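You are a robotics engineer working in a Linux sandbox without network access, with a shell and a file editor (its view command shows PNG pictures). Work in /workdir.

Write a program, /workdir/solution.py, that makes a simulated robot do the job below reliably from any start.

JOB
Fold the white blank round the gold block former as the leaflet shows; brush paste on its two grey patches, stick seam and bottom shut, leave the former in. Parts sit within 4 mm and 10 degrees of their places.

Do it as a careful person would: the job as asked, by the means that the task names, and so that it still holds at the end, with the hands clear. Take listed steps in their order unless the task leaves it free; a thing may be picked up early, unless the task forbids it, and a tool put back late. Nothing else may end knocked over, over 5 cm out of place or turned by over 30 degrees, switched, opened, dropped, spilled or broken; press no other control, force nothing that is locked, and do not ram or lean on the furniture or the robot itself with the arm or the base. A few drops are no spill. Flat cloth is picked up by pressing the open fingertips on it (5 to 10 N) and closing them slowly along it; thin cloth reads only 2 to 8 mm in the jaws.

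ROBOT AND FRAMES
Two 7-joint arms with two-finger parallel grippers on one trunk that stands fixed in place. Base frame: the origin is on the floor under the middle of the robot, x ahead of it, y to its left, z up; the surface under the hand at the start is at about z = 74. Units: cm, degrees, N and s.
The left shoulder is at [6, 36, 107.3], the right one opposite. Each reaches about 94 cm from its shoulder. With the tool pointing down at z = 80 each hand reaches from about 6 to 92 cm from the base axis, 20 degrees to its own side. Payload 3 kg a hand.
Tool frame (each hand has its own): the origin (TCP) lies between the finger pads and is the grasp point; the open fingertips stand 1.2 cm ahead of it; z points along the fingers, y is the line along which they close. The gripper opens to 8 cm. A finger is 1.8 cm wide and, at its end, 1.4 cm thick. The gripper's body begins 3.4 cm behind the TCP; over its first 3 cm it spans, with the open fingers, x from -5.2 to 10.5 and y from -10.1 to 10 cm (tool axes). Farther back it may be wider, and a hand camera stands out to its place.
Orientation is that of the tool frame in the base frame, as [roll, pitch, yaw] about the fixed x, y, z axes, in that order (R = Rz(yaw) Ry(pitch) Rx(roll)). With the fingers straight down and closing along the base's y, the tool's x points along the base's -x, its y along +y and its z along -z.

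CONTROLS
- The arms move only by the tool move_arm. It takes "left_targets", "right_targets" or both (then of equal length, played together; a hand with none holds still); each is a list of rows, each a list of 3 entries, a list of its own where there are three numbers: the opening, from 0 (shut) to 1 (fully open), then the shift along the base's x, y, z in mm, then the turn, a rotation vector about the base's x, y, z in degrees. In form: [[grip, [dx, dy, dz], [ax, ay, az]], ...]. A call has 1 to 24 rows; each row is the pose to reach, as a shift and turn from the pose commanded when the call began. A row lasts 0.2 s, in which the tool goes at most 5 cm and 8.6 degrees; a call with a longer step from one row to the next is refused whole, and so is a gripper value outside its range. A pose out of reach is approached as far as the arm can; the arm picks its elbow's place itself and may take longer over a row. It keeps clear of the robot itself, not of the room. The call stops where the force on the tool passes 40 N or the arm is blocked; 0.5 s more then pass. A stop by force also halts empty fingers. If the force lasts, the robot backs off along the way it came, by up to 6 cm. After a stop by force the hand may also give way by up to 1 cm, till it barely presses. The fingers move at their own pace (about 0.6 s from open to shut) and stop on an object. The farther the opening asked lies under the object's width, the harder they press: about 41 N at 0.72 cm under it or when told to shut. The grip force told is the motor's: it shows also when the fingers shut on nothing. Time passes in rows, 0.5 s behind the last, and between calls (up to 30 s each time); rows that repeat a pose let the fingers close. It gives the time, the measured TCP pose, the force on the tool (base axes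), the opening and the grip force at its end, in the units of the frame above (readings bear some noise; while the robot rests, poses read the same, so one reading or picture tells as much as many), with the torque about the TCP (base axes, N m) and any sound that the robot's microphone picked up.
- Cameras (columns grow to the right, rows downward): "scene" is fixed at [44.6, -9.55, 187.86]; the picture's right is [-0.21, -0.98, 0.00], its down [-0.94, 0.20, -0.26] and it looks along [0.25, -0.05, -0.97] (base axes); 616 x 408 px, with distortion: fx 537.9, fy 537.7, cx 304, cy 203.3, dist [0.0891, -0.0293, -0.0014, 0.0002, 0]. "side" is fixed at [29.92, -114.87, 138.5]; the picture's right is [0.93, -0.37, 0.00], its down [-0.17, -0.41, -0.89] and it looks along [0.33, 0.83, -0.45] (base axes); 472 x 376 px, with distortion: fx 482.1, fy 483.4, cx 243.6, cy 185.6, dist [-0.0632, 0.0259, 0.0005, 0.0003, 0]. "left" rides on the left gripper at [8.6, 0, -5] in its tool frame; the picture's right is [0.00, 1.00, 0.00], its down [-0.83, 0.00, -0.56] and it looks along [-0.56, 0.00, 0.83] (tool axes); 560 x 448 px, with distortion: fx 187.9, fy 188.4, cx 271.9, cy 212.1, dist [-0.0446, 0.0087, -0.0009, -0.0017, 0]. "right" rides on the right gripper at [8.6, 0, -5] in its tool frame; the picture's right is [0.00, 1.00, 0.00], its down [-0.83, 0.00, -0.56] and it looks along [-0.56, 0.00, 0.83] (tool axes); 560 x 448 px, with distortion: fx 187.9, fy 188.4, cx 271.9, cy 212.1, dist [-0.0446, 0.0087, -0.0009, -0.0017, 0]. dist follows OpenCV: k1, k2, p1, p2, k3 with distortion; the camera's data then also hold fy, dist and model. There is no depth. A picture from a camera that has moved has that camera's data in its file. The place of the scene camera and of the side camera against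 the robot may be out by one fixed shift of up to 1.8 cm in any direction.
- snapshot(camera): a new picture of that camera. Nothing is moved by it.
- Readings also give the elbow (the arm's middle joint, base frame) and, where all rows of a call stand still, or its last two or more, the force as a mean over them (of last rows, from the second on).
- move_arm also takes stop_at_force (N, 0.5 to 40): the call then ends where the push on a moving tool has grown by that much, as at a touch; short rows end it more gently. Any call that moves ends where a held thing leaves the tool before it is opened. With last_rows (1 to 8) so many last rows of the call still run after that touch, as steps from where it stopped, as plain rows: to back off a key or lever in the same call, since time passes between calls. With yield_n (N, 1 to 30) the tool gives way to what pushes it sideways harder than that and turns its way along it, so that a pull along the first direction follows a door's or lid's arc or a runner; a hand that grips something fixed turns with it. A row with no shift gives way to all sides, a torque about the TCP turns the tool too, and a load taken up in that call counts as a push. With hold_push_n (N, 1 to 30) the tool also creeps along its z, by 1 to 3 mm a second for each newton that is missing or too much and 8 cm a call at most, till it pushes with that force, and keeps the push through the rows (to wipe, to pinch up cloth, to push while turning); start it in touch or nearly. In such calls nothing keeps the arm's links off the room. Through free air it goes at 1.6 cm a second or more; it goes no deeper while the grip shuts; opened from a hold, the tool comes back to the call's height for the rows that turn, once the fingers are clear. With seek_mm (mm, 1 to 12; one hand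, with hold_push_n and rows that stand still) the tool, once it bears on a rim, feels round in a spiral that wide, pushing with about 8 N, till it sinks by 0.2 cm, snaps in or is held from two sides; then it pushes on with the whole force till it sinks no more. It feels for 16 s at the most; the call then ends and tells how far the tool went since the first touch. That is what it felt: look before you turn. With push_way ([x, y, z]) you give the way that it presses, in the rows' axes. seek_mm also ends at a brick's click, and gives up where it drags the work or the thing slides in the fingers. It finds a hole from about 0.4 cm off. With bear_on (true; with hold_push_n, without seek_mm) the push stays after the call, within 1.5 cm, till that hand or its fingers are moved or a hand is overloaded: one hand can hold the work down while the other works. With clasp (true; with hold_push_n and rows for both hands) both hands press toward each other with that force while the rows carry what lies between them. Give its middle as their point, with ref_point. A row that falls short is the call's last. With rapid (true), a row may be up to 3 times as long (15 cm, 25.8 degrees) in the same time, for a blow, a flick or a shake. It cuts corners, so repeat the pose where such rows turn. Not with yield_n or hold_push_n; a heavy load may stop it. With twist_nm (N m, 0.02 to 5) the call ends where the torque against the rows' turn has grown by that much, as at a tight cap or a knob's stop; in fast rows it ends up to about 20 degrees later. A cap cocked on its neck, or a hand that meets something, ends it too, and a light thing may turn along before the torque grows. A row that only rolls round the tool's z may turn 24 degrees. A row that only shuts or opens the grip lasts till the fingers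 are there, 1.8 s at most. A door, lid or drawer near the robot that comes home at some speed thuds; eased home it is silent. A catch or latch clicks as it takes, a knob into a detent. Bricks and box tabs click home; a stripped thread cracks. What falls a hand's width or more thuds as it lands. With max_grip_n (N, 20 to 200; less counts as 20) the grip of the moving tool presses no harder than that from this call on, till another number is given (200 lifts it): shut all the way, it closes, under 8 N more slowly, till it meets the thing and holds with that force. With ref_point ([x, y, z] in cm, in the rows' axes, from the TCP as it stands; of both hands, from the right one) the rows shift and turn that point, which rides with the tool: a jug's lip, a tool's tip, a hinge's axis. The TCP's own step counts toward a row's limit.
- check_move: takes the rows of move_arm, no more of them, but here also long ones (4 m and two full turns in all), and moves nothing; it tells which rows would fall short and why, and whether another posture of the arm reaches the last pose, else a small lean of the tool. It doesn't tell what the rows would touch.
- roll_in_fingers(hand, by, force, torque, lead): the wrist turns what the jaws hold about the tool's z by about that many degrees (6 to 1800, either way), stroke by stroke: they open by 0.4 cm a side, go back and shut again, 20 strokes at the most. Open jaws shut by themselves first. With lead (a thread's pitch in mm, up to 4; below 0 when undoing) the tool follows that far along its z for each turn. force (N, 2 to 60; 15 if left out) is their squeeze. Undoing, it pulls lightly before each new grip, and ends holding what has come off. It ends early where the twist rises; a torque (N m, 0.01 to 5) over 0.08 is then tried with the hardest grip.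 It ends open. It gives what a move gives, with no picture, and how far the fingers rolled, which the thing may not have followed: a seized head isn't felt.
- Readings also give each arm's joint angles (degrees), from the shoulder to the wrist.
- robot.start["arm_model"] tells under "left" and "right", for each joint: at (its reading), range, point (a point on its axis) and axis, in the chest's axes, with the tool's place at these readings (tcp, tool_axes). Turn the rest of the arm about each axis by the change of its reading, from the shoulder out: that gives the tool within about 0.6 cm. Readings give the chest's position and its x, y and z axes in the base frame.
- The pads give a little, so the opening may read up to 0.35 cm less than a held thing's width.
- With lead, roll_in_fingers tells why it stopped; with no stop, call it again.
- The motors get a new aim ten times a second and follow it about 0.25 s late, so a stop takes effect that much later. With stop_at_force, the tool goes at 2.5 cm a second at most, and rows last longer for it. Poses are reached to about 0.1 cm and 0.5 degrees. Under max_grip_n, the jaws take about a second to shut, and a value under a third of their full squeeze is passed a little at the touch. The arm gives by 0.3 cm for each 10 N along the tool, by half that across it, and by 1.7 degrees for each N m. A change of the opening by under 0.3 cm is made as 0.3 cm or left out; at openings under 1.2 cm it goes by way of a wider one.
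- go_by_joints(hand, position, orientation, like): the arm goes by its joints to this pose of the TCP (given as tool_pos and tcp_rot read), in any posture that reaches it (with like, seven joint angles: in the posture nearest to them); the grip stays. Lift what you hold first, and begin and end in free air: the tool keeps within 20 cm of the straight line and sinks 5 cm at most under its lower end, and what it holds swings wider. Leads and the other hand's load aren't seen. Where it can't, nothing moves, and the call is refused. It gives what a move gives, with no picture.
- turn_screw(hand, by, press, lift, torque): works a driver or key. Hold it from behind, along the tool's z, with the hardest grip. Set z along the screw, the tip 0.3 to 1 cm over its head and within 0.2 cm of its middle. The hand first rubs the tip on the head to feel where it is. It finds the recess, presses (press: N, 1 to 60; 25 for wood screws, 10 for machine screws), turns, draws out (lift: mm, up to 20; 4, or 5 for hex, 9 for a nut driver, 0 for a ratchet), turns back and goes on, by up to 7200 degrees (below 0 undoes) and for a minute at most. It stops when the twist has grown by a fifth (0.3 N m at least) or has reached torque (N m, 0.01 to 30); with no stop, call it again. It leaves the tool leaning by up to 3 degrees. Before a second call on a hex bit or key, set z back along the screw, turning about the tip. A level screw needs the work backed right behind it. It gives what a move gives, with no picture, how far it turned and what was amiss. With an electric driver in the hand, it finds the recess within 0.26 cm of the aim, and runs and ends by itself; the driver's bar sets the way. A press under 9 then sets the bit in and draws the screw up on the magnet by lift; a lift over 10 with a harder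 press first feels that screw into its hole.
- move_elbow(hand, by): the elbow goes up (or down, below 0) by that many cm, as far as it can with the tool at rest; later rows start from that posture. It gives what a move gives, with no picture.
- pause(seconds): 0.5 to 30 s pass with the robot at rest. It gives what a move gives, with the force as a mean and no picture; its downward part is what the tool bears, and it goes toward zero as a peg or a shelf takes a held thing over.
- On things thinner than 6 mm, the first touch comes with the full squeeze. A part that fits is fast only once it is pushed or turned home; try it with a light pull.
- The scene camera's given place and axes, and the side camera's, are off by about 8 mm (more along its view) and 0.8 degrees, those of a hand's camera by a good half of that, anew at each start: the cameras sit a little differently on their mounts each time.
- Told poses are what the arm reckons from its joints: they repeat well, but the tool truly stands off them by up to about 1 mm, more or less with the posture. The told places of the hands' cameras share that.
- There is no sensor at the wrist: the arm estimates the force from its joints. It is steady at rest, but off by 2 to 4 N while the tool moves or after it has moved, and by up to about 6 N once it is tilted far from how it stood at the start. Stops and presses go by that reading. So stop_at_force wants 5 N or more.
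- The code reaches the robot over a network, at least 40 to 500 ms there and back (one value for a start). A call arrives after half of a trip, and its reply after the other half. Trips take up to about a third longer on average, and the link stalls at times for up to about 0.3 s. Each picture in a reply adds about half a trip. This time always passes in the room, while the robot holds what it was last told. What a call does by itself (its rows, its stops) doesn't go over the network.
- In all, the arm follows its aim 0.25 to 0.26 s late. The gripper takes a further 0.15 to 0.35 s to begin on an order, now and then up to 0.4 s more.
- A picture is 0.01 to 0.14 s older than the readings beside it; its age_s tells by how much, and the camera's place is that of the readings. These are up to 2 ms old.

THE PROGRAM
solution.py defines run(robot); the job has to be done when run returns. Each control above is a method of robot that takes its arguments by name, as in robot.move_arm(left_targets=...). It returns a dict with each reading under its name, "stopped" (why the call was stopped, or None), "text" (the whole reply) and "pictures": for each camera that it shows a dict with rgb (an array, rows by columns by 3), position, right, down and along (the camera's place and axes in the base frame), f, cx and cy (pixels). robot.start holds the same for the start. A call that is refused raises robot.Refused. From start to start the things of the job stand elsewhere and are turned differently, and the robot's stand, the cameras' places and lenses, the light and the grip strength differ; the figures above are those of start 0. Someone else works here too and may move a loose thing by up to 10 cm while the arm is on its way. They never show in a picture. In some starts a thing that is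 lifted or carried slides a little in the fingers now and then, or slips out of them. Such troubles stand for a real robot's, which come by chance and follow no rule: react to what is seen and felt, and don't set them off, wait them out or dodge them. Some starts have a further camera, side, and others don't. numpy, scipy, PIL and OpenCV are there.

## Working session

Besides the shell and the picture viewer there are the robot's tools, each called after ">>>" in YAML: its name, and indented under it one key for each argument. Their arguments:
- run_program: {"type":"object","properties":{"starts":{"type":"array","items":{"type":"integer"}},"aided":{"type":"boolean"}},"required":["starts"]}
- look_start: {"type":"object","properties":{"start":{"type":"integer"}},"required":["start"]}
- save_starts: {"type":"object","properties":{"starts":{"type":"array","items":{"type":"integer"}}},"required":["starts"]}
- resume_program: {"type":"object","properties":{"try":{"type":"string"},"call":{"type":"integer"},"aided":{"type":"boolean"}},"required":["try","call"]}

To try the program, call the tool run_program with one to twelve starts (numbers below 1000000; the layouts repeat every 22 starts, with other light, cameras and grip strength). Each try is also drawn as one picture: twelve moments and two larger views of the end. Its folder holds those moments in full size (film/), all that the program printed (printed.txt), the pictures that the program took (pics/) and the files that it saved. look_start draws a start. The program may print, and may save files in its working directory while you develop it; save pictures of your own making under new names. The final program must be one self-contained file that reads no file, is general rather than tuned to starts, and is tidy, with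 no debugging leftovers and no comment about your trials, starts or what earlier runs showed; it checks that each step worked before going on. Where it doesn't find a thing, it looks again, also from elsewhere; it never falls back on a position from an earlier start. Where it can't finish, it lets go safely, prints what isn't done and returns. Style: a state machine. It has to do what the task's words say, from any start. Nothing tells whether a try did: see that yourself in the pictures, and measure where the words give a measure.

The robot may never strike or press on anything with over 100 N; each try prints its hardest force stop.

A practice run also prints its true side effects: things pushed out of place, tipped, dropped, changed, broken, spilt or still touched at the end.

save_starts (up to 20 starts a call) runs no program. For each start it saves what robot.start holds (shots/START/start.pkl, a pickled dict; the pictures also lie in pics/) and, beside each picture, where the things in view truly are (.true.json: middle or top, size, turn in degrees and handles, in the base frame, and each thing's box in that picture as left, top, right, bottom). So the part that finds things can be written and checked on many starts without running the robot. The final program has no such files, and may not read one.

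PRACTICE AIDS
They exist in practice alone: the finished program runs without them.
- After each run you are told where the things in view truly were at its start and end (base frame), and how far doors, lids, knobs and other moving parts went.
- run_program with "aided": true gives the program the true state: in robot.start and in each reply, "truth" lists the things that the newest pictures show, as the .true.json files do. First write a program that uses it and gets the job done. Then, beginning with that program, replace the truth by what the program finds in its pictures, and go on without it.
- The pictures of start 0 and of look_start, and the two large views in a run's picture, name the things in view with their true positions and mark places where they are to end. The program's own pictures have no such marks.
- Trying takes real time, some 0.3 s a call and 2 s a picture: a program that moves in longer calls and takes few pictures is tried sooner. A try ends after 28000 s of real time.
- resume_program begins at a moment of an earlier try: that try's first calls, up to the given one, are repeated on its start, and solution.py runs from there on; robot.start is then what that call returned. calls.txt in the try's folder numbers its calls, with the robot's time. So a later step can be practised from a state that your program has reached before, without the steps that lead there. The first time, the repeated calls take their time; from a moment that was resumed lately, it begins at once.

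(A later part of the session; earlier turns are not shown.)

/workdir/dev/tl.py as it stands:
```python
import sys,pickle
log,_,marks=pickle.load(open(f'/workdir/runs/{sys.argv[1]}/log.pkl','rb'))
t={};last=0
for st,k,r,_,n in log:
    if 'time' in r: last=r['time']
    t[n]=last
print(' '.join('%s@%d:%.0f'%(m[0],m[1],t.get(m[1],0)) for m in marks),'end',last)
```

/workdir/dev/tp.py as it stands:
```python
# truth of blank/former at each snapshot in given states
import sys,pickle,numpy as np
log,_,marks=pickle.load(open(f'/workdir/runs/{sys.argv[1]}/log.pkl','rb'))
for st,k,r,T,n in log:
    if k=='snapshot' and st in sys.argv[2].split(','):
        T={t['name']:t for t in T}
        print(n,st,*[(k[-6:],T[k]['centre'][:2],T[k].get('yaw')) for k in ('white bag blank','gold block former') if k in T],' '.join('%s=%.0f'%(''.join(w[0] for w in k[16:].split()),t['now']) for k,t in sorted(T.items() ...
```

>>> run_program:
  starts: [55,56,57,58,59,60,61,62,63,64,65]
  aided: true

```text
start 55: the program ran to its end; ended at 385 s after 153 calls; force stops 0; side effects: none; picture: runs/051_start55/film.png
truly, at the start (base frame, cm): white bag blank middle [74.3, -5.7, 74.0], turned -79.0 degrees; gold block former middle [65.6, 22.0, 76.6], turned 167.0 degrees; paste pot brush middle [63.9, -36.9, 80.8], turned -103.0 degrees; press board middle [65.8, 49.2, 74.8], turned -90.0 degrees; white bag blank inner bottom flap middle [67.9, -22.7, 76.0], turned to 21.5 degrees (shut 90.0, open 0.0); white bag blank right tuck middle [66.8, -15.1, 74.8], turned to 24.0 degrees (shut 90.0, open 0.0); white bag blank outer bottom flap middle [64.7, -7.6, 74.9], turned to 25.5 degrees (shut 90.0, open 0.0); white bag blank left tuck middle [63.8, -0.1,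 75.2], turned to 24.0 degrees (shut 90.0, open 0.0); paste pot middle [63.9, -36.9, 77.1], turned -103.0 degrees; blue banded bundle middle [79.5, 41.2, 75.1], turned -90.0 degrees; white bag blank seam flap middle [72.6, 5.7, 75.9], turned to 22.0 degrees (shut 90.0, open 0.0); white bag blank right side middle [76.0, -13.4, 74.2], turned to 3.5 degrees (shut 90.0, open 0.0); white bag blank front middle [77.4, -20.9, 75.4], turned to 8.0 degrees (shut 90.0, open 0.0); red banded bundle middle [79.5, 49.2, 75.1], turned -90.0 degrees; white bag blank left side middle [73.0, 1.8, 74.6], turned to 11.0 degrees (shut 90.0, open 0.0); wing nut middle [89.6, 38.9, 76.0], turned 0.0 degrees
truly, at the end (base frame, cm): white bag blank middle [47.8, -0.8, 74.0], turned 88.0 degrees; gold block former middle [45.6, -0.8, 76.7], turned 88.0 degrees; paste pot brush middle [64.0, -37.0, 80.8], turned -103.0 degrees; paste pot middle [64.0, -36.9, 77.1], turned -103.0 degrees
truly, parts that move: white bag blank inner bottom flap turns from 90 (shut) to 0 (open) degrees: 21.5 at the start, 21.5 to 88.8 on the way, 88.8 at the end; white bag blank right tuck turns from 90 (shut) to 0 (open) degrees: 24 at the start, 24 to 106.4 on the way, 88.7 at the end; white bag blank outer bottom flap turns from 90 (shut) to 0 (open) degrees: 25.5 at the start, 22.7 to 88.5 on the way, 88.5 at the end; white bag blank left tuck turns from 90 (shut) to 0 (open) degrees: 24 at the start, 24 to 98.9 on the way, 88.7 at the end; white bag blank seam flap turns from 90 (shut) to 0 (open) degrees: 22 at the start, 22 to 91.9 on the way, 89.7 at the end; white bag blank right side turns from 90 (shut) to 0 (open) degrees: 3.5 at the start, 1.1 to 91.3 on the way, 91 at the end; white bag blank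 front turns from 90 (shut) to 0 (open) degrees: 8 at the start, 8 to 89.5 on the way, 89.2 at the end; white bag blank left side turns from 90 (shut) to 0 (open) degrees: 11 at the start, 11 to 91 on the way, 90.1 at the end
check_paste t=213 {paste [1.   0.88]} err[-0.07 -0.18 -0.28] FinW[-0.   10.23  0.  ] 
inspect t=380 {push 0.0 age 164.6; outer 0.94; home 0.08} err[-0.03 -0.1   0.36] FinW[-0.08 10.33  0.  ] 
The bag is folded and stuck, with the former in it.

start 56: the program ran to its end; ended at 338 s after 142 calls; force stops 0; side effects: none; picture: runs/051_start56/film.png
truly, at the start (base frame, cm): white bag blank middle [68.1, -11.8, 74.0], turned -150.0 degrees; gold block former middle [71.4, 14.0, 76.6], turned -133.0 degrees; white bag blank front middle [54.8, -19.7, 75.4], turned to 8.1 degrees (shut 90.0, open 0.0); white bag blank inner bottom flap middle [50.0, -11.3, 76.0], turned to 21.5 degrees (shut 90.0, open 0.0); white bag blank right side middle [61.5, -15.9, 74.2], turned to 3.6 degrees (shut 90.0, open 0.0); white bag blank right tuck middle [56.8, -7.8, 74.8], turned to 24.0 degrees (shut 90.0, open 0.0); paste pot brush middle [70.5, -39.3, 80.8], turned -115.0 degrees; white bag blank outer bottom flap middle [63.1, -3.4, 74.9], turned to 25.5 degrees (shut 90.0, open 0.0); white bag blank left tuck middle [70.0, 0.0, 75.2], turned to 24.0 degrees (shut 90.0, open 0.0); blue banded bundle middle [74.5, 36.2, 75.1], turned -90.0 degrees; paste pot middle [70.5, -39.3, 77.1], turned -115.0 degrees; press board middle [60.8, 44.2, 74.8], turned -90.0 degrees; white bag blank left side middle [74.8, -8.0, 74.6], turned to 11.0 degrees (shut 90.0, open 0.0); wing nut middle [84.6, 33.9, 76.0], turned 0.0 degrees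; red banded bundle middle [74.5, 44.2, 75.1], turned -90.0 degrees; white bag blank seam flap middle [78.3, -6.4, 75.9], turned to 22.0 degrees (shut 90.0, open 0.0)
truly, at the end (base frame, cm): white bag blank middle [47.5, -0.8, 74.0], turned 89.0 degrees; gold block former middle [45.3, -0.8, 76.7], turned 89.0 degrees; press board middle [60.8, 44.2, 74.8], turned -90.0 degrees
truly, parts that move: white bag blank front turns from 90 (shut) to 0 (open) degrees: 8.1 at the start, 7.9 to 89.6 on the way, 89.5 at the end; white bag blank inner bottom flap turns from 90 (shut) to 0 (open) degrees: 21.5 at the start, 21.5 to 89.6 on the way, 89.4 at the end; white bag blank right side turns from 90 (shut) to 0 (open) degrees: 3.6 at the start, 2.2 to 91.3 on the way, 90.8 at the end; white bag blank right tuck turns from 90 (shut) to 0 (open) degrees: 24 at the start, 24 to 99.8 on the way, 89 at the end; white bag blank outer bottom flap turns from 90 (shut) to 0 (open) degrees: 25.5 at the start, 22.8 to 90.4 on the way, 90 at the end; white bag blank left tuck turns from 90 (shut) to 0 (open) degrees: 24 at the start, 24 to 99.5 on the way, 89 at the end; white bag blank left side turns from 90 (shut) to 0 (open) degrees: 11 at the start, 11 to 91.1 on the way, 90.3 at the end; white bag blank seam flap turns from 90 (shut) to 0 (open) degrees: 22 at the start, 22 to 92 on the way, 89.7 at the end
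check_paste t=172 {paste [0.96 0.88]} err[ 0.08 -0.06  0.25] FinW[-0.   10.23  0.  ] 
inspect t=334 {push -0.03 age 158.6; outer 0.93; home 0.11} err[ 0.04 -0.01  0.08] FinW[-0.04 10.33  0.  ] 
The bag is folded and stuck, with the former in it.

start 57: the program ran to its end; ended at 584 s after 261 calls; force stops 0; side effects: none; picture: runs/051_start57/film.png
truly, at the start (base frame, cm): white bag blank middle [59.6, -24.4, 74.0], turned 98.0 degrees; gold block former middle [62.9, 4.1, 76.6], turned 72.0 degrees; paste pot brush middle [53.7, -49.5, 80.8], turned -118.0 degrees; paste pot middle [53.7, -49.5, 77.1], turned -118.0 degrees; white bag blank seam flap middle [60.8, -35.9, 75.9], turned to 22.0 degrees (shut 90.0, open 0.0); white bag blank left side middle [60.6, -32.1, 74.6], turned to 11.0 degrees (shut 90.0, open 0.0); white bag blank front middle [57.3, -9.1, 75.4], turned to 8.1 degrees (shut 90.0, open 0.0); white bag blank inner bottom flap middle [66.9, -7.8, 76.0], turned to 21.5 degrees (shut 90.0, open 0.0); blue banded bundle middle [64.5, 26.2, 75.1], turned -90.0 degrees; white bag blank right side middle [58.3, -16.7, 74.2], turned to 3.6 degrees (shut 90.0, open 0.0); press board middle [50.8, 34.2, 74.8], turned -90.0 degrees; white bag blank left tuck middle [69.8, -30.6, 75.2], turned to 24.0 degrees (shut 90.0, open 0.0); white bag blank outer bottom flap middle [69.3, -23.0, 74.9], turned to 25.5 degrees (shut 90.0, open 0.0); wing nut middle [74.6, 23.9, 76.0], turned 0.0 degrees; red banded bundle middle [64.5, 34.2, 75.1], turned -90.0 degrees; white bag blank right tuck middle [67.6, -15.5, 74.8], turned to 24.0 degrees (shut 90.0, open 0.0)
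truly, at the end (base frame, cm): white bag blank middle [45.7, -2.3, 74.0], turned 91.0 degrees; gold block former middle [43.5, -2.4, 76.7], turned 91.0 degrees; paste pot brush middle [53.8, -49.7, 80.8], turned 102.0 degrees; paste pot middle [53.8, -49.6, 77.1], turned -118.0 degrees; press board middle [50.8, 34.2, 74.8], turned -90.0 degrees; top board middle [50.8, 59.2, 75.1], turned -90.0 degrees; green banded bundle middle [64.5, 42.2, 75.1], turned -90.0 degrees
truly, parts that move: white bag blank seam flap turns from 90 (shut) to 0 (open) degrees: 22 at the start, 19.3 to 91.9 on the way, 89.6 at the end; white bag blank left side turns from 90 (shut) to 0 (open) degrees: 11 at the start, 0 to 91.2 on the way, 90.2 at the end; white bag blank front turns from 90 (shut) to 0 (open) degrees: 8.1 at the start, 8.1 to 89.6 on the way, 89.4 at the end; white bag blank inner bottom flap turns from 90 (shut) to 0 (open) degrees: 21.5 at the start, 21.5 to 88.7 on the way, 88.7 at the end; white bag blank right side turns from 90 (shut) to 0 (open) degrees: 3.6 at the start, 2.2 to 91.3 on the way, 90.8 at the end; white bag blank left tuck turns from 90 (shut) to 0 (open) degrees: 24 at the start, 24 to 97.2 on the way, 88.6 at the end; white bag blank outer bottom flap turns from 90 (shut) to 0 (open) degrees: 25.5 at the start, 22.7 to 88.3 on the way, 88.3 at the end; white bag blank right tuck turns from 90 (shut) to 0 (open) degrees: 24 at the start, 24 to 101.4 on the way, 88.6 at the end
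   TEXT 49 ['stopped in row 15 (right hand): the held thing left the tool; the commanded pose is now the measured one']
stroke: the move ended early: stopped in row 15 (right hand): the held thing left the tool; the commanded pose is now the measured one
find_brush t=114 {brush [ 52.15 -16.06  76.37] 270.11 12.12} true [52.1, -15.6, 76.1] 102
   TEXT 66 ['heard: thud']
   TEXT 67 ['heard: thud', 'stopped in row 8 (right hand): the held thing left the tool; the commanded pose is now the measured one']
move_brush: the move ended early: stopped in row 8 (right hand): the held thing left the tool; the commanded pose is now the measured one
find_brush t=160 {brush [ 51.5  -16.28  76.17] 271.06 3.03} true [51.5, -15.8, 76.2] 94
find_brush t=212 {brush [ 52.09 -24.56  76.12] 450.06 14.52} true [52.0, -25.0, 76.1] 103
check_paste: the blank is not to be seen
check_paste t=247 err[ -4.22  -0.34 -10.37] FinW[-0.64 10.09 -1.  ] 
check_paste t=410 {paste [0.96 0.8 ]} err[-0.01 -0.17  0.5 ] FinW[ 0.04 10.43  0.  ] 
inspect t=579 {push -0.05 age 166.9; outer 0.95; home 0.06} err[-0.08 -0.07  0.31] FinW[-0.06 10.33  0.  ] 
The bag is folded and stuck, with the former in it.

start 58: the program ran to its end; ended at 505 s after 219 calls; force stops 0; side effects: none; picture: runs/051_start58/film.png
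truly, at the start (base frame, cm): white bag blank middle [61.2, -22.4, 74.0], turned 170.0 degrees; gold block former middle [62.0, 4.2, 76.6], turned -9.0 degrees; white bag blank right side middle [53.5, -21.2, 74.2], turned to 3.6 degrees (shut 90.0, open 0.0); white bag blank left side middle [68.8, -23.9, 74.6], turned to 11.0 degrees (shut 90.0, open 0.0); paste pot brush middle [66.7, -55.7, 80.8], turned -125.0 degrees; white bag blank seam flap middle [72.5, -24.9, 75.9], turned to 22.0 degrees (shut 90.0, open 0.0); white bag blank front middle [46.0, -19.8, 75.4], turned to 8.1 degrees (shut 90.0, open 0.0); white bag blank inner bottom flap middle [47.8, -10.2, 76.0], turned to 21.5 degrees (shut 90.0, open 0.0); paste pot middle [66.7, -55.7, 77.1], turned -125.0 degrees; white bag blank outer bottom flap middle [62.9, -12.8, 74.9], turned to 25.5 degrees (shut 90.0, open 0.0); white bag blank right tuck middle [55.3, -12.0, 74.8], turned to 24.0 degrees (shut 90.0, open 0.0); white bag blank left tuck middle [70.3, -14.7, 75.2], turned to 24.0 degrees (shut 90.0, open 0.0); leaflet middle [90.1, -32.0, 87.3], turned -74.0 degrees; press board middle [60.8, 29.2, 74.8], turned -90.0 degrees
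truly, at the end (base frame, cm): white bag blank middle [44.9, -4.9, 74.0], turned 89.0 degrees; gold block former middle [42.7, -4.9, 76.7], turned 89.0 degrees; top board middle [60.8, 54.2, 75.1], turned -90.0 degrees; white bag blank seam flap middle [44.3, -8.5, 79.5], turned to 89.7 degrees (shut 90.0, open 0.0); paste pot brush middle [66.5, -55.7, 80.8], turned -115.0 degrees
truly, parts that move: white bag blank right side turns from 90 (shut) to 0 (open) degrees: 3.6 at the start, 2.5 to 90.9 on the way, 90.8 at the end; white bag blank left side turns from 90 (shut) to 0 (open) degrees: 11 at the start, 11 to 91.7 on the way, 90.1 at the end; white bag blank seam flap turns from 90 (shut) to 0 (open) degrees: 22 at the start, 22 to 90.3 on the way, 89.7 at the end; white bag blank front turns from 90 (shut) to 0 (open) degrees: 8.1 at the start, 8 to 90 on the way, 89.5 at the end; white bag blank inner bottom flap turns from 90 (shut) to 0 (open) degrees: 21.5 at the start, 21.5 to 90 on the way, 90 at the end; white bag blank outer bottom flap turns from 90 (shut) to 0 (open) degrees: 25.5 at the start, 22.7 to 90.6 on the way, 90.6 at the end; white bag blank right tuck turns from 90 (shut) to 0 (open) degrees: 24 at the start, 23.3 to 104.5 on the way, 89.3 at the end; white bag blank left tuck turns from 90 (shut) to 0 (open) degrees: 24 at the start, 20.4 to 98.8 on the way, 89.3 at the end
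   TEXT 59 ['stopped in row 15 (right hand): the held thing left the tool; the commanded pose is now the measured one']
dip: the move ended early: stopped in row 15 (right hand): the held thing left the tool; the commanded pose is now the measured one
find_brush t=140 {brush [ 66.11 -45.54  76.28] 474.5 15.02} true [66.4, -46.0, 76.1] 103
find_brush t=185 {brush [ 67.43 -35.99  76.18] 360.27 14.41} true [67.1, -36.0, 76.1] 103
check_paste t=223 {paste [1. 0.]} err[-0.06  0.06 -0.1 ] FinW[ 0.06 10.23  1.  ] 
check_paste t=268 {paste [1.   0.84]} err[-0.08  0.04 -0.1 ] FinW[ 0.06 10.23  1.  ] 
check_paste t=340 {paste [1.   0.84]} err[-0.08  0.05 -0.12] FinW[ 0.06 10.23  1.  ] 
inspect t=501 {push -0.07 age 156.4; outer 0.93; home 0.06} err[-0.14  0.1  -0.37] FinW[-0.04 10.33  0.  ] 
The bag is folded and stuck, with the former in it.

start 59: the program ran to its end; ended at 452 s after 177 calls; force stops 0; side effects: none; picture: runs/051_start59/film.png
truly, at the start (base frame, cm): white bag blank middle [70.3, -13.4, 74.0], turned -159.0 degrees; gold block former middle [76.3, 16.2, 76.6], turned 94.0 degrees; white bag blank front middle [55.9, -19.0, 75.4], turned to 8.1 degrees (shut 90.0, open 0.0); white bag blank inner bottom flap middle [52.5, -9.9, 76.0], turned to 21.5 degrees (shut 90.0, open 0.0); white bag blank right side middle [63.1, -16.4, 74.2], turned to 3.6 degrees (shut 90.0, open 0.0); paste pot brush middle [73.3, -32.8, 80.8], turned -97.0 degrees; white bag blank right tuck middle [59.8, -7.6, 74.8], turned to 24.0 degrees (shut 90.0, open 0.0); paste pot middle [73.3, -32.8, 77.1], turned -97.0 degrees; white bag blank outer bottom flap middle [66.8, -4.3, 74.9], turned to 25.5 degrees (shut 90.0, open 0.0); press board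 middle [65.8, 44.2, 74.8], turned -90.0 degrees; white bag blank left side middle [77.6, -10.8, 74.6], turned to 11.0 degrees (shut 90.0, open 0.0); white bag blank left tuck middle [74.1, -2.1, 75.2], turned to 24.0 degrees (shut 90.0, open 0.0); white bag blank seam flap middle [81.3, -9.8, 75.9], turned to 22.0 degrees (shut 90.0, open 0.0); blue banded bundle middle [79.5, 36.2, 75.1], turned -90.0 degrees
truly, at the end (base frame, cm): white bag blank middle [47.9, 1.1, 74.0], turned 90.0 degrees; gold block former middle [45.7, 1.1, 76.7], turned 90.0 degrees
truly, parts that move: white bag blank front turns from 90 (shut) to 0 (open) degrees: 8.1 at the start, 8 to 89.7 on the way, 89 at the end; white bag blank inner bottom flap turns from 90 (shut) to 0 (open) degrees: 21.5 at the start, 21.5 to 90.5 on the way, 90 at the end; white bag blank right side turns from 90 (shut) to 0 (open) degrees: 3.6 at the start, 2.3 to 91.3 on the way, 91.3 at the end; white bag blank right tuck turns from 90 (shut) to 0 (open) degrees: 24 at the start, 24 to 107.2 on the way, 89.3 at the end; white bag blank outer bottom flap turns from 90 (shut) to 0 (open) degrees: 25.5 at the start, 22.8 to 90.3 on the way, 90.3 at the end; white bag blank left side turns from 90 (shut) to 0 (open) degrees: 11 at the start, 11 to 91.1 on the way, 89.8 at the end; white bag blank left tuck turns from 90 (shut) to 0 (open) degrees: 24 at the start, 24 to 101.7 on the way, 89.3 at the end; white bag blank seam flap turns from 90 (shut) to 0 (open) degrees: 22 at the start, 22 to 90.9 on the way, 90 at the end
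   TEXT 47 ['stopped in row 5 (right hand): the held thing left the tool; the commanded pose is now the measured one']
seat: the move ended early: stopped in row 5 (right hand): the held thing left the tool; the commanded pose is now the measured one
check_paste t=270 {paste [1.   0.84]} err[-0.14  0.09 -0.17] FinW[-0.   10.23  0.  ] 
inspect t=447 {push -0.16 age 173.5; outer 0.92; home 0.03} err[-0.08  0.13  0.14] FinW[-0.   10.33  0.  ] 
The bag is folded and stuck, with the former in it.

start 60: the program ran to its end; ended at 313 s after 127 calls; force stops 0; side effects: none; picture: runs/051_start60/film.png
truly, at the start (base frame, cm): white bag blank middle [65.1, -13.5, 74.0], turned 87.0 degrees; gold block former middle [55.8, 17.5, 76.6], turned -86.0 degrees; paste pot brush middle [57.6, -31.4, 80.8], turned -61.0 degrees; paste pot middle [57.6, -31.4, 77.1], turned -61.0 degrees; white bag blank seam flap middle [64.1, -25.0, 75.9], turned to 22.0 degrees (shut 90.0, open 0.0); blue banded bundle middle [69.5, 36.2, 75.1], turned -90.0 degrees; white bag blank left side middle [64.6, -21.2, 74.6], turned to 11.0 degrees (shut 90.0, open 0.0); press board middle [55.8, 44.2, 74.8], turned -90.0 degrees; red banded bundle middle [69.5, 44.2, 75.1], turned -90.0 degrees; white bag blank left tuck middle [74.0, -21.5, 75.2], turned to 24.0 degrees (shut 90.0, open 0.0); wing nut middle [79.6, 33.9, 76.0], turned 0.0 degrees; wing nut middle [79.6, 40.9, 76.0], turned 0.0 degrees; white bag blank outer bottom flap middle [74.9, -13.9, 74.9], turned to 25.5 degrees (shut 90.0, open 0.0); white bag blank right side middle [65.3, -5.7, 74.2], turned to 3.6 degrees (shut 90.0, open 0.0); green banded bundle middle [69.5, 52.2, 75.1], turned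 -90.0 degrees; white bag blank front middle [65.8, 2.0, 75.4], turned to 8.1 degrees (shut 90.0, open 0.0)
truly, at the end (base frame, cm): white bag blank middle [47.7, 2.1, 74.0], turned 89.0 degrees; gold block former middle [45.5, 2.1, 76.7], turned 89.0 degrees; paste pot brush middle [57.6, -31.5, 80.8], turned -59.0 degrees; press board middle [55.8, 44.2, 74.8], turned -90.0 degrees; paste pot middle [57.7, -31.4, 77.1], turned -61.0 degrees
truly, parts that move: white bag blank seam flap turns from 90 (shut) to 0 (open) degrees: 22 at the start, 22 to 91.6 on the way, 89.7 at the end; white bag blank left side turns from 90 (shut) to 0 (open) degrees: 11 at the start, 11 to 90.9 on the way, 90.1 at the end; white bag blank left tuck turns from 90 (shut) to 0 (open) degrees: 24 at the start, 24 to 98.1 on the way, 88.8 at the end; white bag blank outer bottom flap turns from 90 (shut) to 0 (open) degrees: 25.5 at the start, 17.6 to 89.2 on the way, 89.2 at the end; white bag blank right side turns from 90 (shut) to 0 (open) degrees: 3.6 at the start, 2.2 to 91.3 on the way, 90.9 at the end; white bag blank front turns from 90 (shut) to 0 (open) degrees: 8.1 at the start, 8 to 89.5 on the way, 89.4 at the end; white bag blank right tuck turns from 90 (shut) to 0 (open) degrees: 24 at the start, 24 to 104 on the way, 88.8 at the end; white bag blank inner bottom flap turns from 90 (shut) to 0 (open) degrees: 21.5 at the start, 21.5 to 89.1 on the way, 89.1 at the end
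check_paste t=142 {paste [1.   0.84]} err[-0.05  0.    0.08] FinW[-0.   10.43  0.  ] 
inspect t=308 {push 0.01 age 161.7; outer 0.95; home 0.04} err[ 0.08 -0.02  0.69] FinW[-0.04 10.33  0.  ] 
The bag is folded and stuck, with the former in it.

start 61: the program ran to its end; ended at 410 s after 143 calls; force stops 0; side effects: none; picture: runs/051_start61/film.png
truly, at the start (base frame, cm): white bag blank middle [70.1, -24.3, 74.0], turned -58.0 degrees; gold block former middle [73.2, 11.8, 76.6], turned 18.0 degrees; white bag blank left tuck middle [58.2, -22.8, 75.2], turned to 24.0 degrees (shut 90.0, open 0.0); white bag blank outer bottom flap middle [61.8, -29.5, 74.9], turned to 25.5 degrees (shut 90.0, open 0.0); paste pot brush middle [64.0, -42.3, 80.8], turned -106.0 degrees; white bag blank seam flap middle [64.3, -14.2, 75.9], turned to 22.0 degrees (shut 90.0, open 0.0); white bag blank left side middle [66.1, -17.7, 74.6], turned to 11.0 degrees (shut 90.0, open 0.0); top board middle [65.8, 64.2, 75.1], turned -90.0 degrees; white bag blank right tuck middle [66.4, -35.7, 74.8], turned to 24.0 degrees (shut 90.0, open 0.0); paste pot middle [64.0, -42.3, 77.1], turned -106.0 degrees; white bag blank inner bottom flap middle [70.2, -42.4, 76.0], turned to 21.5 degrees (shut 90.0, open 0.0); white bag blank right side middle [74.4, -30.8, 74.2], turned to 3.6 degrees (shut 90.0, open 0.0); press board middle [65.8, 39.2, 74.8], turned -90.0 degrees; white bag blank front middle [78.4, -37.3, 75.4], turned to 8.1 degrees (shut 90.0, open 0.0)
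truly, at the end (base frame, cm): white bag blank middle [47.9, -0.8, 74.0], turned 89.0 degrees; gold block former middle [45.7, -0.8, 76.7], turned 89.0 degrees; paste pot brush middle [64.0, -42.3, 80.8], turned -106.0 degrees; paste pot middle [64.0, -42.3, 77.1], turned -106.0 degrees
truly, parts that move: white bag blank left tuck turns from 90 (shut) to 0 (open) degrees: 24 at the start, 21.4 to 101.1 on the way, 89.1 at the end; white bag blank outer bottom flap turns from 90 (shut) to 0 (open) degrees: 25.5 at the start, 22.7 to 90.8 on the way, 90.4 at the end; white bag blank seam flap turns from 90 (shut) to 0 (open) degrees: 22 at the start, 22 to 91.9 on the way, 90 at the end; white bag blank left side turns from 90 (shut) to 0 (open) degrees: 11 at the start, 11 to 90.1 on the way, 89.9 at the end; white bag blank right tuck turns from 90 (shut) to 0 (open) degrees: 24 at the start, 24 to 105.9 on the way, 89.1 at the end; white bag blank inner bottom flap turns from 90 (shut) to 0 (open) degrees: 21.5 at the start, 21.5 to 90.7 on the way, 89.6 at the end; white bag blank right side turns from 90 (shut) to 0 (open) degrees: 3.6 at the start, 2.2 to 91.3 on the way, 90.9 at the end; white bag blank front turns from 90 (shut) to 0 (open) degrees: 8.1 at the start, 8 to 89.5 on the way, 89.3 at the end
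check_paste t=218 {paste [1.   0.88]} err[ 0.05 -0.03  0.23] FinW[-0.1  10.13  0.  ] 
inspect t=404 {push -0.24 age 183.1; outer 0.97; home 0.06} err[ 0.12 -0.01  0.15] FinW[-0.04 10.33  0.  ] 
The bag is folded and stuck, with the former in it.

start 62: the program ran to its end; ended at 312 s after 124 calls; force stops 0; side effects: none; picture: runs/051_start62/film.png
truly, at the start (base frame, cm): white bag blank middle [71.5, -18.6, 74.0], turned -166.0 degrees; gold block former middle [58.6, 8.2, 76.6], turned 96.0 degrees; white bag blank front middle [56.5, -22.4, 75.4], turned to 8.1 degrees (shut 90.0, open 0.0); white bag blank inner bottom flap middle [54.2, -13.0, 76.0], turned to 21.5 degrees (shut 90.0, open 0.0); white bag blank right side middle [63.9, -20.7, 74.2], turned to 3.6 degrees (shut 90.0, open 0.0); white bag blank right tuck middle [61.8, -11.6, 74.8], turned to 24.0 degrees (shut 90.0, open 0.0); press board middle [65.8, 39.2, 74.8], turned -90.0 degrees; paste pot brush middle [76.8, -44.3, 80.8], turned -114.0 degrees; blue banded bundle middle [79.5, 31.2, 75.1], turned -90.0 degrees; white bag blank outer bottom flap middle [69.1, -9.1, 74.9], turned to 25.5 degrees (shut 90.0, open 0.0); paste pot middle [76.8, -44.3, 77.1], turned -114.0 degrees; white bag blank left tuck middle [76.6, -7.9, 75.2], turned to 24.0 degrees (shut 90.0, open 0.0); red banded bundle middle [79.5, 39.2, 75.1], turned -90.0 degrees; white bag blank left side middle [79.0, -16.9, 74.6], turned to 11.0 degrees (shut 90.0, open 0.0); wing nut middle [89.6, 28.9, 76.0], turned 0.0 degrees
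truly, at the end (base frame, cm): white bag blank middle [47.6, -0.8, 74.0], turned 91.0 degrees; gold block former middle [45.4, -0.9, 76.7], turned 91.0 degrees
truly, parts that move: white bag blank front turns from 90 (shut) to 0 (open) degrees: 8.1 at the start, 8 to 89.3 on the way, 88.9 at the end; white bag blank inner bottom flap turns from 90 (shut) to 0 (open) degrees: 21.5 at the start, 21.5 to 89.2 on the way, 89.2 at the end; white bag blank right side turns from 90 (shut) to 0 (open) degrees: 3.6 at the start, 2.3 to 91.3 on the way, 91.2 at the end; white bag blank right tuck turns from 90 (shut) to 0 (open) degrees: 24 at the start, 24 to 101.8 on the way, 88.9 at the end; white bag blank outer bottom flap turns from 90 (shut) to 0 (open) degrees: 25.5 at the start, 21.7 to 89.4 on the way, 89.4 at the end; white bag blank left tuck turns from 90 (shut) to 0 (open) degrees: 24 at the start, 24 to 100.8 on the way, 88.9 at the end; white bag blank left side turns from 90 (shut) to 0 (open) degrees: 11 at the start, 11 to 90.4 on the way, 89.6 at the end; white bag blank seam flap turns from 90 (shut) to 0 (open) degrees: 22 at the start, 22 to 91.9 on the way, 89.7 at the end
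check_paste t=149 {paste [1.   0.84]} err[-0.03 -0.19  0.22] FinW[ 0.04 10.23 -1.  ] 
inspect t=307 {push 0.04 age 156.0; outer 0.93; home -0.01} err[ 0.04 -0.1   0.6 ] FinW[-0.06 10.33  0.  ] 
The bag is folded and stuck, with the former in it.

start 63: the program ran to its end; ended at 329 s after 138 calls; force stops 0; side effects: none; picture: runs/051_start63/film.png
truly, at the start (base frame, cm): white bag blank middle [52.2, -21.0, 74.0], turned -125.0 degrees; gold block former middle [70.9, 2.9, 76.6], turned -83.0 degrees; white bag blank front middle [43.4, -33.7, 75.4], turned to 8.1 degrees (shut 90.0, open 0.0); white bag blank inner bottom flap middle [35.5, -28.0, 76.0], turned to 21.5 degrees (shut 90.0, open 0.0); paste pot brush middle [58.5, -46.7, 80.8], turned -58.0 degrees; blue banded bundle middle [64.5, 26.2, 75.1], turned -90.0 degrees; white bag blank right side middle [47.8, -27.4, 74.2], turned to 3.6 degrees (shut 90.0, open 0.0); white bag blank right tuck middle [40.2, -22.0, 74.8], turned to 24.0 degrees (shut 90.0, open 0.0); press board middle [50.8, 34.2, 74.8], turned -90.0 degrees; white bag blank outer bottom flap middle [44.2, -15.3, 74.9], turned to 25.5 degrees (shut 90.0, open 0.0); red banded bundle middle [64.5, 34.2, 75.1], turned -90.0 degrees; wing nut middle [74.6, 23.9, 76.0], turned 0.0 degrees; paste pot middle [58.5, -46.7, 77.1], turned -58.0 degrees; white bag blank left tuck middle [49.1, -9.5, 75.2], turned to 24.0 degrees (shut 90.0, open 0.0); white bag blank seam flap middle [59.3, -11.8, 75.9], turned to 22.0 degrees (shut 90.0, open 0.0); white bag blank left side middle [56.8, -14.8, 74.6], turned to 11.0 degrees (shut 90.0, open 0.0)
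truly, at the end (base frame, cm): white bag blank middle [46.9, -3.4, 74.0], turned 89.0 degrees; gold block former middle [44.7, -3.4, 76.7], turned 89.0 degrees; paste pot brush middle [58.6, -46.7, 80.8], turned -58.0 degrees; press board middle [50.8, 34.2, 74.8], turned -90.0 degrees; top board middle [50.8, 59.2, 75.1], turned -90.0 degrees; paste pot middle [58.5, -46.7, 77.1], turned -58.0 degrees
truly, parts that move: white bag blank front turns from 90 (shut) to 0 (open) degrees: 8.1 at the start, 8 to 89 on the way, 88.5 at the end; white bag blank inner bottom flap turns from 90 (shut) to 0 (open) degrees: 21.5 at the start, 21.5 to 90 on the way, 89.4 at the end; white bag blank right side turns from 90 (shut) to 0 (open) degrees: 3.6 at the start, 2.2 to 91.3 on the way, 91.3 at the end; white bag blank right tuck turns from 90 (shut) to 0 (open) degrees: 24 at the start, 24 to 104.7 on the way, 89 at the end; white bag blank outer bottom flap turns from 90 (shut) to 0 (open) degrees: 25.5 at the start, 22.8 to 90.5 on the way, 90 at the end; white bag blank left tuck turns from 90 (shut) to 0 (open) degrees: 24 at the start, 24 to 101.6 on the way, 89 at the end; white bag blank seam flap turns from 90 (shut) to 0 (open) degrees: 22 at the start, 22 to 90.9 on the way, 88.6 at the end; white bag blank left side turns from 90 (shut) to 0 (open) degrees: 11 at the start, 11 to 91.4 on the way, 89.9 at the end
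check_paste t=165 {paste [0.92 0.8 ]} err[-0.15  0.08 -0.13] FinW[ 0.1  10.53  0.  ] 
inspect t=325 {push -0.02 age 156.1; outer 0.99; home 0.17} err[-0.15 -0.01 -1.02] FinW[-0.04 10.33  0.  ] 
The bag is folded and stuck, with the former in it.

start 64: the program ran to its end; ended at 444 s after 166 calls; force stops 0; side effects: none; picture: runs/051_start64/film.png
truly, at the start (base frame, cm): white bag blank middle [77.3, -33.9, 74.0], turned -92.0 degrees; gold block former middle [69.0, -4.8, 76.6], turned 46.0 degrees; paste pot brush middle [62.3, -55.4, 80.8], turned -79.0 degrees; paste pot middle [62.3, -55.4, 77.1], turned -79.0 degrees; white bag blank inner bottom flap middle [67.1, -48.9, 76.0], turned to 21.5 degrees (shut 90.0, open 0.0); white bag blank right tuck middle [67.8, -41.2, 74.8], turned to 24.0 degrees (shut 90.0, open 0.0); white bag blank outer bottom flap middle [67.5, -33.5, 74.9], turned to 25.5 degrees (shut 90.0, open 0.0); white bag blank left tuck middle [68.4, -25.9, 75.2], turned to 24.0 degrees (shut 90.0, open 0.0); white bag blank front middle [76.8, -49.3, 75.4], turned to 8.1 degrees (shut 90.0, open 0.0); white bag blank right side middle [77.1, -41.7, 74.2], turned to 3.6 degrees (shut 90.0, open 0.0); white bag blank left side middle [77.7, -26.2, 74.6], turned to 11.0 degrees (shut 90.0, open 0.0); white bag blank seam flap middle [78.2, -22.3, 75.9], turned to 22.0 degrees (shut 90.0, open 0.0)
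truly, at the end (base frame, cm): white bag blank middle [47.7, -3.9, 74.0], turned 90.0 degrees; gold block former middle [45.5, -3.9, 76.7], turned 90.0 degrees; paste pot brush middle [62.3, -55.5, 80.8], turned -77.0 degrees; paste pot middle [62.3, -55.4, 77.1], turned -79.0 degrees
truly, parts that move: white bag blank inner bottom flap turns from 90 (shut) to 0 (open) degrees: 21.5 at the start, 21.5 to 88.6 on the way, 88.6 at the end; white bag blank right tuck turns from 90 (shut) to 0 (open) degrees: 24 at the start, 24 to 98.4 on the way, 88.5 at the end; white bag blank outer bottom flap turns from 90 (shut) to 0 (open) degrees: 25.5 at the start, 22.7 to 88 on the way, 88 at the end; white bag blank left tuck turns from 90 (shut) to 0 (open) degrees: 24 at the start, 24 to 97.9 on the way, 88.6 at the end; white bag blank front turns from 90 (shut) to 0 (open) degrees: 8.1 at the start, 8.1 to 89.6 on the way, 89 at the end; white bag blank right side turns from 90 (shut) to 0 (open) degrees: 3.6 at the start, 0 to 91.3 on the way, 91.2 at the end; white bag blank left side turns from 90 (shut) to 0 (open) degrees: 11 at the start, 11 to 91 on the way, 90.1 at the end; white bag blank seam flap turns from 90 (shut) to 0 (open) degrees: 22 at the start, 22 to 91.1 on the way, 89.7 at the end
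seat: the blank is not to be seen
check_paste t=259 {paste [1.   0.84]} err[-0.12 -0.04 -0.  ] FinW[-0.06 10.33 -1.  ] 
inspect t=438 {push -0.03 age 175.5; outer 0.89; home -0.0} err[-0.12 -0.05 -0.53] FinW[-0.   10.33  0.  ] 
The bag is folded and stuck, with the former in it.

start 65: the program ran to its end; ended at 354 s after 152 calls; force stops 0; side effects: none; picture: runs/051_start65/film.png
truly, at the start (base frame, cm): white bag blank middle [78.9, -11.8, 74.0], turned -90.0 degrees; gold block former middle [60.7, 4.5, 76.6], turned 103.0 degrees; paste pot brush middle [74.2, -39.3, 80.8], turned -71.0 degrees; white bag blank left tuck middle [69.7, -4.2, 75.2], turned to 24.0 degrees (shut 90.0, open 0.0); white bag blank inner bottom flap middle [69.3, -27.2, 76.0], turned to 21.5 degrees (shut 90.0, open 0.0); paste pot middle [74.2, -39.3, 77.1], turned -71.0 degrees; white bag blank seam flap middle [79.3, -0.2, 75.9], turned to 22.0 degrees (shut 90.0, open 0.0); press board middle [65.8, 44.2, 74.8], turned -90.0 degrees; blue banded bundle middle [79.5, 36.2, 75.1], turned -90.0 degrees; white bag blank right tuck middle [69.7, -19.5, 74.8], turned to 24.0 degrees (shut 90.0, open 0.0); white bag blank left side middle [79.0, -4.1, 74.6], turned to 11.0 degrees (shut 90.0, open 0.0); white bag blank front middle [79.1, -27.2, 75.4], turned to 8.1 degrees (shut 90.0, open 0.0); white bag blank outer bottom flap middle [69.1, -11.8, 74.9], turned to 25.5 degrees (shut 90.0, open 0.0); medium former middle [89.2, -62.5, 94.9], turned -90.0 degrees; red banded bundle middle [79.5, 44.2, 75.1], turned -90.0 degrees; white bag blank right side middle [79.1, -19.6, 74.2], turned to 3.6 degrees (shut 90.0, open 0.0)
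truly, at the end (base frame, cm): white bag blank middle [48.0, -0.8, 74.0], turned 91.0 degrees; gold block former middle [45.9, -0.9, 76.7], turned 91.0 degrees
truly, parts that move: white bag blank left tuck turns from 90 (shut) to 0 (open) degrees: 24 at the start, 24 to 97.5 on the way, 89.1 at the end; white bag blank inner bottom flap turns from 90 (shut) to 0 (open) degrees: 21.5 at the start, 21.5 to 89.6 on the way, 89.6 at the end; white bag blank seam flap turns from 90 (shut) to 0 (open) degrees: 22 at the start, 22 to 91.8 on the way, 90.3 at the end; white bag blank right tuck turns from 90 (shut) to 0 (open) degrees: 24 at the start, 24 to 99.3 on the way, 89.1 at the end; white bag blank left side turns from 90 (shut) to 0 (open) degrees: 11 at the start, 11 to 91.7 on the way, 89.6 at the end; white bag blank front turns from 90 (shut) to 0 (open) degrees: 8.1 at the start, 8.1 to 89.5 on the way, 89.2 at the end; white bag blank outer bottom flap turns from 90 (shut) to 0 (open) degrees: 25.5 at the start, 22.7 to 90.4 on the way, 90.4 at the end; white bag blank right side turns from 90 (shut) to 0 (open) degrees: 3.6 at the start, 0 to 91.3 on the way, 91.1 at the end
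check_paste t=188 {paste [1.   0.84]} err[ 0.04 -0.19  0.39] FinW[ 0.1  10.43  0.  ] 
inspect t=349 {push -0.18 age 158.9; outer 0.93; home -0.12} err[ 0.13 -0.13  0.98] FinW[-0.06 10.23  0.  ] 
The bag is folded and stuck, with the former in it.
```

View /workdir/runs/051_start57/film.png

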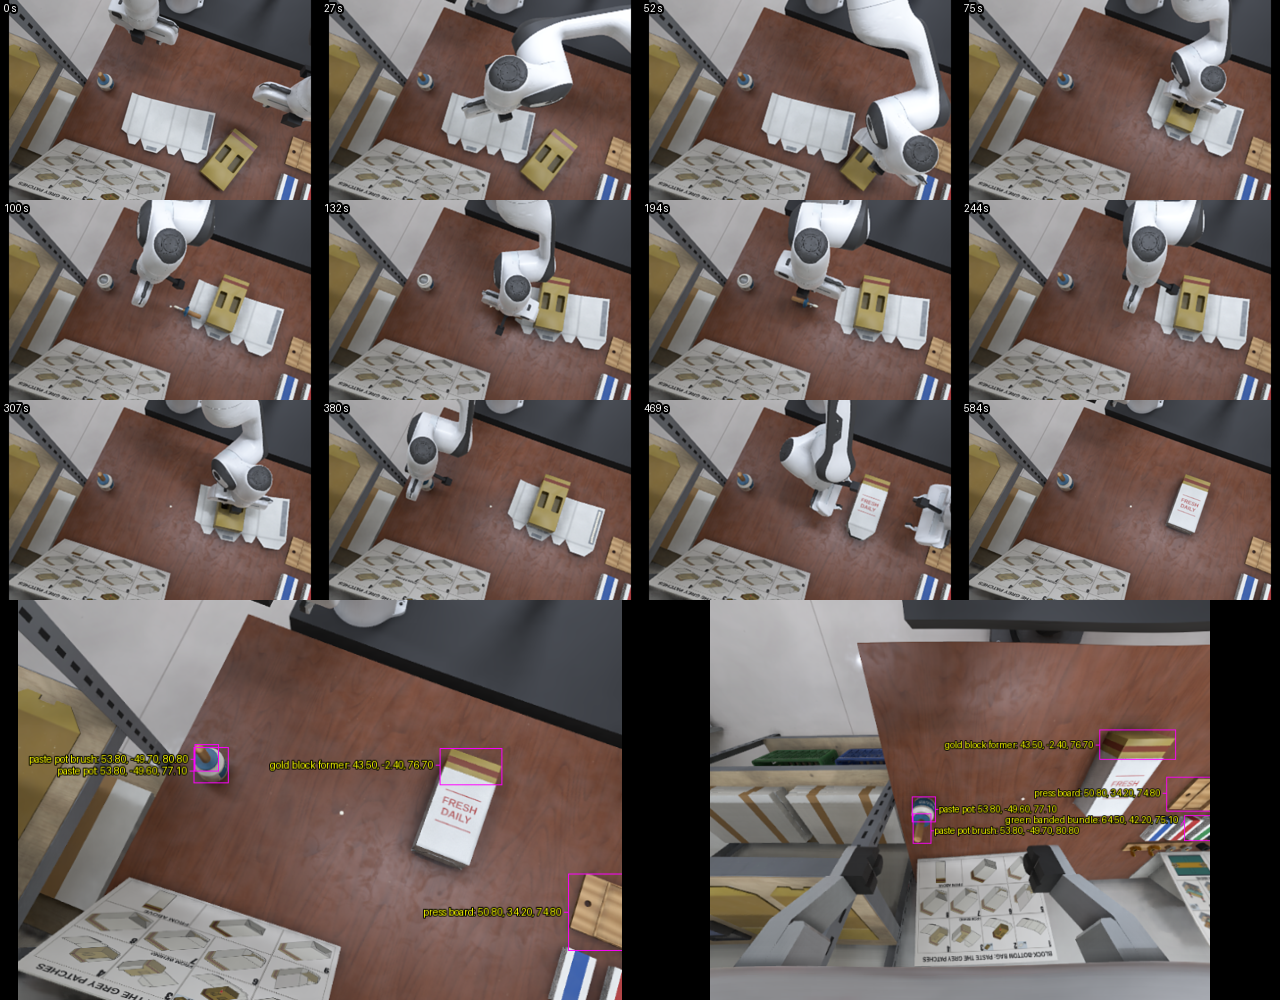

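```bash
cd /workdir; python3 dev/tl.py 051_start57; python3 dev/tp.py 051_start57 find_brush,check_paste,dip,survey,stroke | cut -c1-170; python3 dev/tl.py 051_start64; python3 dev/tp.py 051_start64 seat,slide_blank,relay | cut -c1-150
```

```text
survey@0:0 choose@24:47 seat@24:47 choose@41:79 take_brush@41:79 stroke@48:91 retreat@49:94 find_brush@49:94 move_brush@61:114 retreat@67:134 find_brush@68:136 move_brush@80:160 find_brush@89:193 lift_brush@101:212 dip@106:225 check_paste@113:239 retreat@116:247 survey@116:247 choose@142:296 seat@142:296 choose@160:322 seat@160:322 choose@175:343 take_brush@175:343 stroke@183:355 dip@189:371 stroke@192:380 dip@196:391 check_paste@201:403 fold_wall@204:410 fold_front@212:436 press_seam@219:461 fold_tucks@222:469 fold_inner@236:512 fold_outer@243:533 press_bottom@246:544 inspect@255:573 end 583.6
4 survey (' blank', [59.6, -24.4], 98.0) ('former', [62.9, 4.1], 72.0) f=8 ibf=22 ls=11 lt=24 obf=26 rs=4 rt=24 sf=22
5 survey (' blank', [59.6, -24.4], 98.0) ('former', [62.9, 4.1], 72.0) f=8 ibf=22 ls=11 lt=24 obf=26 rs=4 rt=24 sf=22
7 survey (' blank', [59.6, -24.4], 98.0) ('former', [62.9, 4.1], 72.0) f=8 ibf=22 ls=11 lt=24 obf=26 rs=4 rt=24 sf=22
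8 survey (' blank', [59.6, -24.4], 98.0) ('former', [62.9, 4.1], 72.0) f=8 ibf=22 ls=11 lt=24 obf=26 rs=4 rt=24 sf=22
11 survey (' blank', [59.6, -24.4], 98.0) ('former', [62.9, 4.1], 72.0) f=8 ibf=22 ls=11 lt=24 obf=26 rs=4 rt=24 sf=22
13 survey (' blank', [59.6, -24.4], 98.0) ('former', [62.9, 4.1], 72.0) f=8 ibf=22 ls=11 lt=24 obf=26 rs=4 rt=24 sf=22
16 survey (' blank', [59.6, -24.4], 98.0) ('former', [62.9, 4.1], 72.0) f=8 ibf=22 ls=11 lt=24 obf=26 rs=4 rt=24 sf=22
19 survey (' blank', [59.6, -24.4], 98.0) ('former', [62.9, 4.1], 72.0) f=8 ibf=22 ls=11 lt=24 obf=26 rs=4 rt=24 sf=22
21 survey (' blank', [59.6, -24.4], 98.0) ('former', [62.9, 4.1], 72.0) f=8 ibf=22 ls=11 lt=24 obf=26 rs=4 rt=24 sf=22
24 survey (' blank', [59.6, -24.4], 98.0) ('former', [62.9, 4.1], 72.0) f=8 ibf=22 ls=11 lt=24 obf=26 rs=4 rt=24 sf=22
53 find_brush (' blank', [45.7, -2.9], 91.0) ('former', [43.6, -3.0], 90.0) ls=1 lt=24 obf=26 sf=21
56 find_brush (' blank', [45.7, -2.9], 91.0) ('former', [43.6, -3.0], 90.0) f=8 ibf=22 ls=1 lt=24 obf=26 rs=4 rt=24 sf=21
58 find_brush (' blank', [45.7, -2.9], 91.0) ('former', [43.6, -3.0], 90.0) f=8 ibf=22 ls=1 lt=24 obf=26 rs=4 rt=24 sf=21
61 find_brush (' blank', [45.7, -2.9], 91.0) ('former', [43.6, -3.0], 90.0) f=8 ibf=22 ls=1 lt=24 obf=26 rs=4 rt=24 sf=21
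72 find_brush (' blank', [44.8, -0.3], 101.0) ('former', [43.0, -1.3], 100.0) f=8 ls=0 lt=24 obf=26 sf=19
75 find_brush (' blank', [44.8, -0.3], 101.0) ('former', [43.0, -1.3], 100.0) f=8 ibf=22 ls=0 lt=24 obf=26 rs=4 rt=24 sf=19
77 find_brush (' blank', [44.8, -0.3], 101.0) ('former', [43.0, -1.3], 100.0) f=8 ibf=22 ls=0 lt=24 obf=26 rs=4 rt=24 sf=19
80 find_brush (' blank', [44.8, -0.3], 101.0) ('former', [43.0, -1.3], 100.0) f=8 ibf=22 ls=0 lt=24 obf=26 rs=4 rt=24 sf=19
93 find_brush (' blank', [44.8, -0.3], 101.0) ('former', [43.0, -1.3], 100.0) f=8 ls=1 lt=24 obf=26 sf=20
96 find_brush (' blank', [44.8, -0.3], 101.0) ('former', [43.0, -1.3], 100.0) f=8 ls=1 lt=24 obf=26 rs=4 rt=24 sf=20
98 find_brush (' blank', [44.8, -0.3], 101.0) ('former', [43.0, -1.3], 100.0) f=8 ls=1 lt=24 obf=26 rs=4 rt=24 sf=20
101 find_brush (' blank', [44.8, -0.3], 101.0) ('former', [43.0, -1.3], 100.0) f=8 ls=1 lt=24 obf=26 rs=4 rt=24 sf=20
108 dip (' blank', [44.8, -0.3], 101.0) ('former', [43.0, -1.3], 100.0) f=8 ls=1 lt=24 obf=26 sf=20
113 dip (' blank', [44.8, -0.3], 101.0) ('former', [43.0, -1.3], 100.0) f=8 ls=1 lt=24 sf=20
116 check_paste (' blank', [44.8, -0.3], 101.0) ('former', [43.0, -1.3], 100.0) f=8 ibf=22 ls=1 lt=24 obf=26 rs=4 rt=24 sf=20
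122 survey (' blank', [44.8, -0.3], 101.0) ('former', [43.0, -1.3], 100.0) f=8 ibf=22 ls=1 lt=24 obf=26 rs=4 rt=24 sf=20
123 survey (' blank', [44.8, -0.3], 101.0) ('former', [43.0, -1.3], 100.0) f=8 ibf=22 ls=1 lt=24 obf=26 rs=4 rt=24 sf=20
125 survey (' blank', [44.8, -0.3], 101.0) ('former', [43.0, -1.3], 100.0) f=8 ibf=22 ls=1 lt=24 obf=26 rs=4 rt=24 sf=20
126 survey (' blank', [44.8, -0.3], 101.0) ('former', [43.0, -1.3], 100.0) f=8 ibf=22 ls=1 lt=24 obf=26 rs=4 rt=24 sf=20
129 survey (' blank', [44.8, -0.3], 101.0) ('former', [43.0, -1.3], 100.0) f=8 ibf=22 ls=1 lt=24 obf=26 rs=4 rt=24 sf=20
131 survey (' blank', [44.8, -0.3], 101.0) ('former', [43.0, -1.3], 100.0) f=8 ibf=22 ls=1 lt=24 obf=26 rs=4 rt=24 sf=20
134 survey (' blank', [44.8, -0.3], 101.0) ('former', [43.0, -1.3], 100.0) f=8 ibf=22 ls=1 lt=24 obf=26 rs=4 rt=24 sf=20
137 survey (' blank', [44.8, -0.3], 101.0) ('former', [43.0, -1.3], 100.0) f=8 ibf=22 ls=1 lt=24 obf=26 rs=4 rt=24 sf=20
139 survey (' blank', [44.8, -0.3], 101.0) ('former', [43.0, -1.3], 100.0) f=8 ibf=22 ls=1 lt=24 obf=26 rs=4 rt=24 sf=20
142 survey (' blank', [44.8, -0.3], 101.0) ('former', [43.0, -1.3], 100.0) f=8 ibf=22 ls=1 lt=24 obf=26 rs=4 rt=24 sf=20
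185 stroke (' blank', [45.6, -2.4], 91.0) ('former', [43.3, -2.4], 91.0) f=8 ibf=22 ls=5 lt=24 obf=26 rs=4 rt=24
191 dip (' blank', [45.6, -2.4], 91.0) ('former', [43.3, -2.4], 91.0) ls=5 lt=24 sf=20
194 stroke (' blank', [45.6, -2.4], 91.0) ('former', [43.3, -2.4], 91.0) f=8 ibf=22 ls=5 lt=24 obf=26 rs=2 rt=24 sf=20
198 dip (' blank', [45.6, -2.4], 91.0) ('former', [43.3, -2.4], 91.0) ls=5 lt=24 sf=20
201 dip (' blank', [45.6, -2.4], 91.0) ('former', [43.3, -2.4], 91.0) ls=5 lt=24 obf=23 sf=20
204 check_paste (' blank', [45.6, -2.4], 91.0) ('former', [43.3, -2.4], 91.0) f=8 ibf=22 ls=5 lt=24 obf=23 rs=2 rt=24 sf=20
survey@0:0 choose@24:54 seat@24:54 retreat@44:105 survey@44:105 choose@67:157 seat@67:157 choose@84:188 take_brush@84:188 stroke@91:202 dip@96:218 stroke@99:228 dip@103:240 check_paste@108:253 fold_wall@111:259 fold_front@118:285 press_seam@125:313 fold_tucks@128:321 fold_inner@142:367 fold_outer@148:389 press_bottom@152:402 inspect@160:432 end 443.8
26 seat (' blank', [77.3, -33.9], -92.0) ('former', [69.0, -4.8], 46.0) ls=11 lt=24 obf=26 rs=4 rt=24 sf=22
44 seat (' blank', [51.4, -7.6], 92.0) ('former', [45.6, -4.0], 90.0) f=8 ibf=22 ls=11 lt=24 obf=26 rs=0 rt=24 sf=22
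69 seat (' blank', [51.4, -7.6], 92.0) ('former', [45.6, -4.0], 90.0) f=8 ibf=22 ls=11 lt=24 obf=26 rs=0 rt=24 sf=22
84 seat (' blank', [47.8, -3.9], 91.0) ('former', [45.6, -4.0], 90.0) f=8 ibf=22 ls=11 lt=24 obf=26 rs=2 rt=24 sf=22
```

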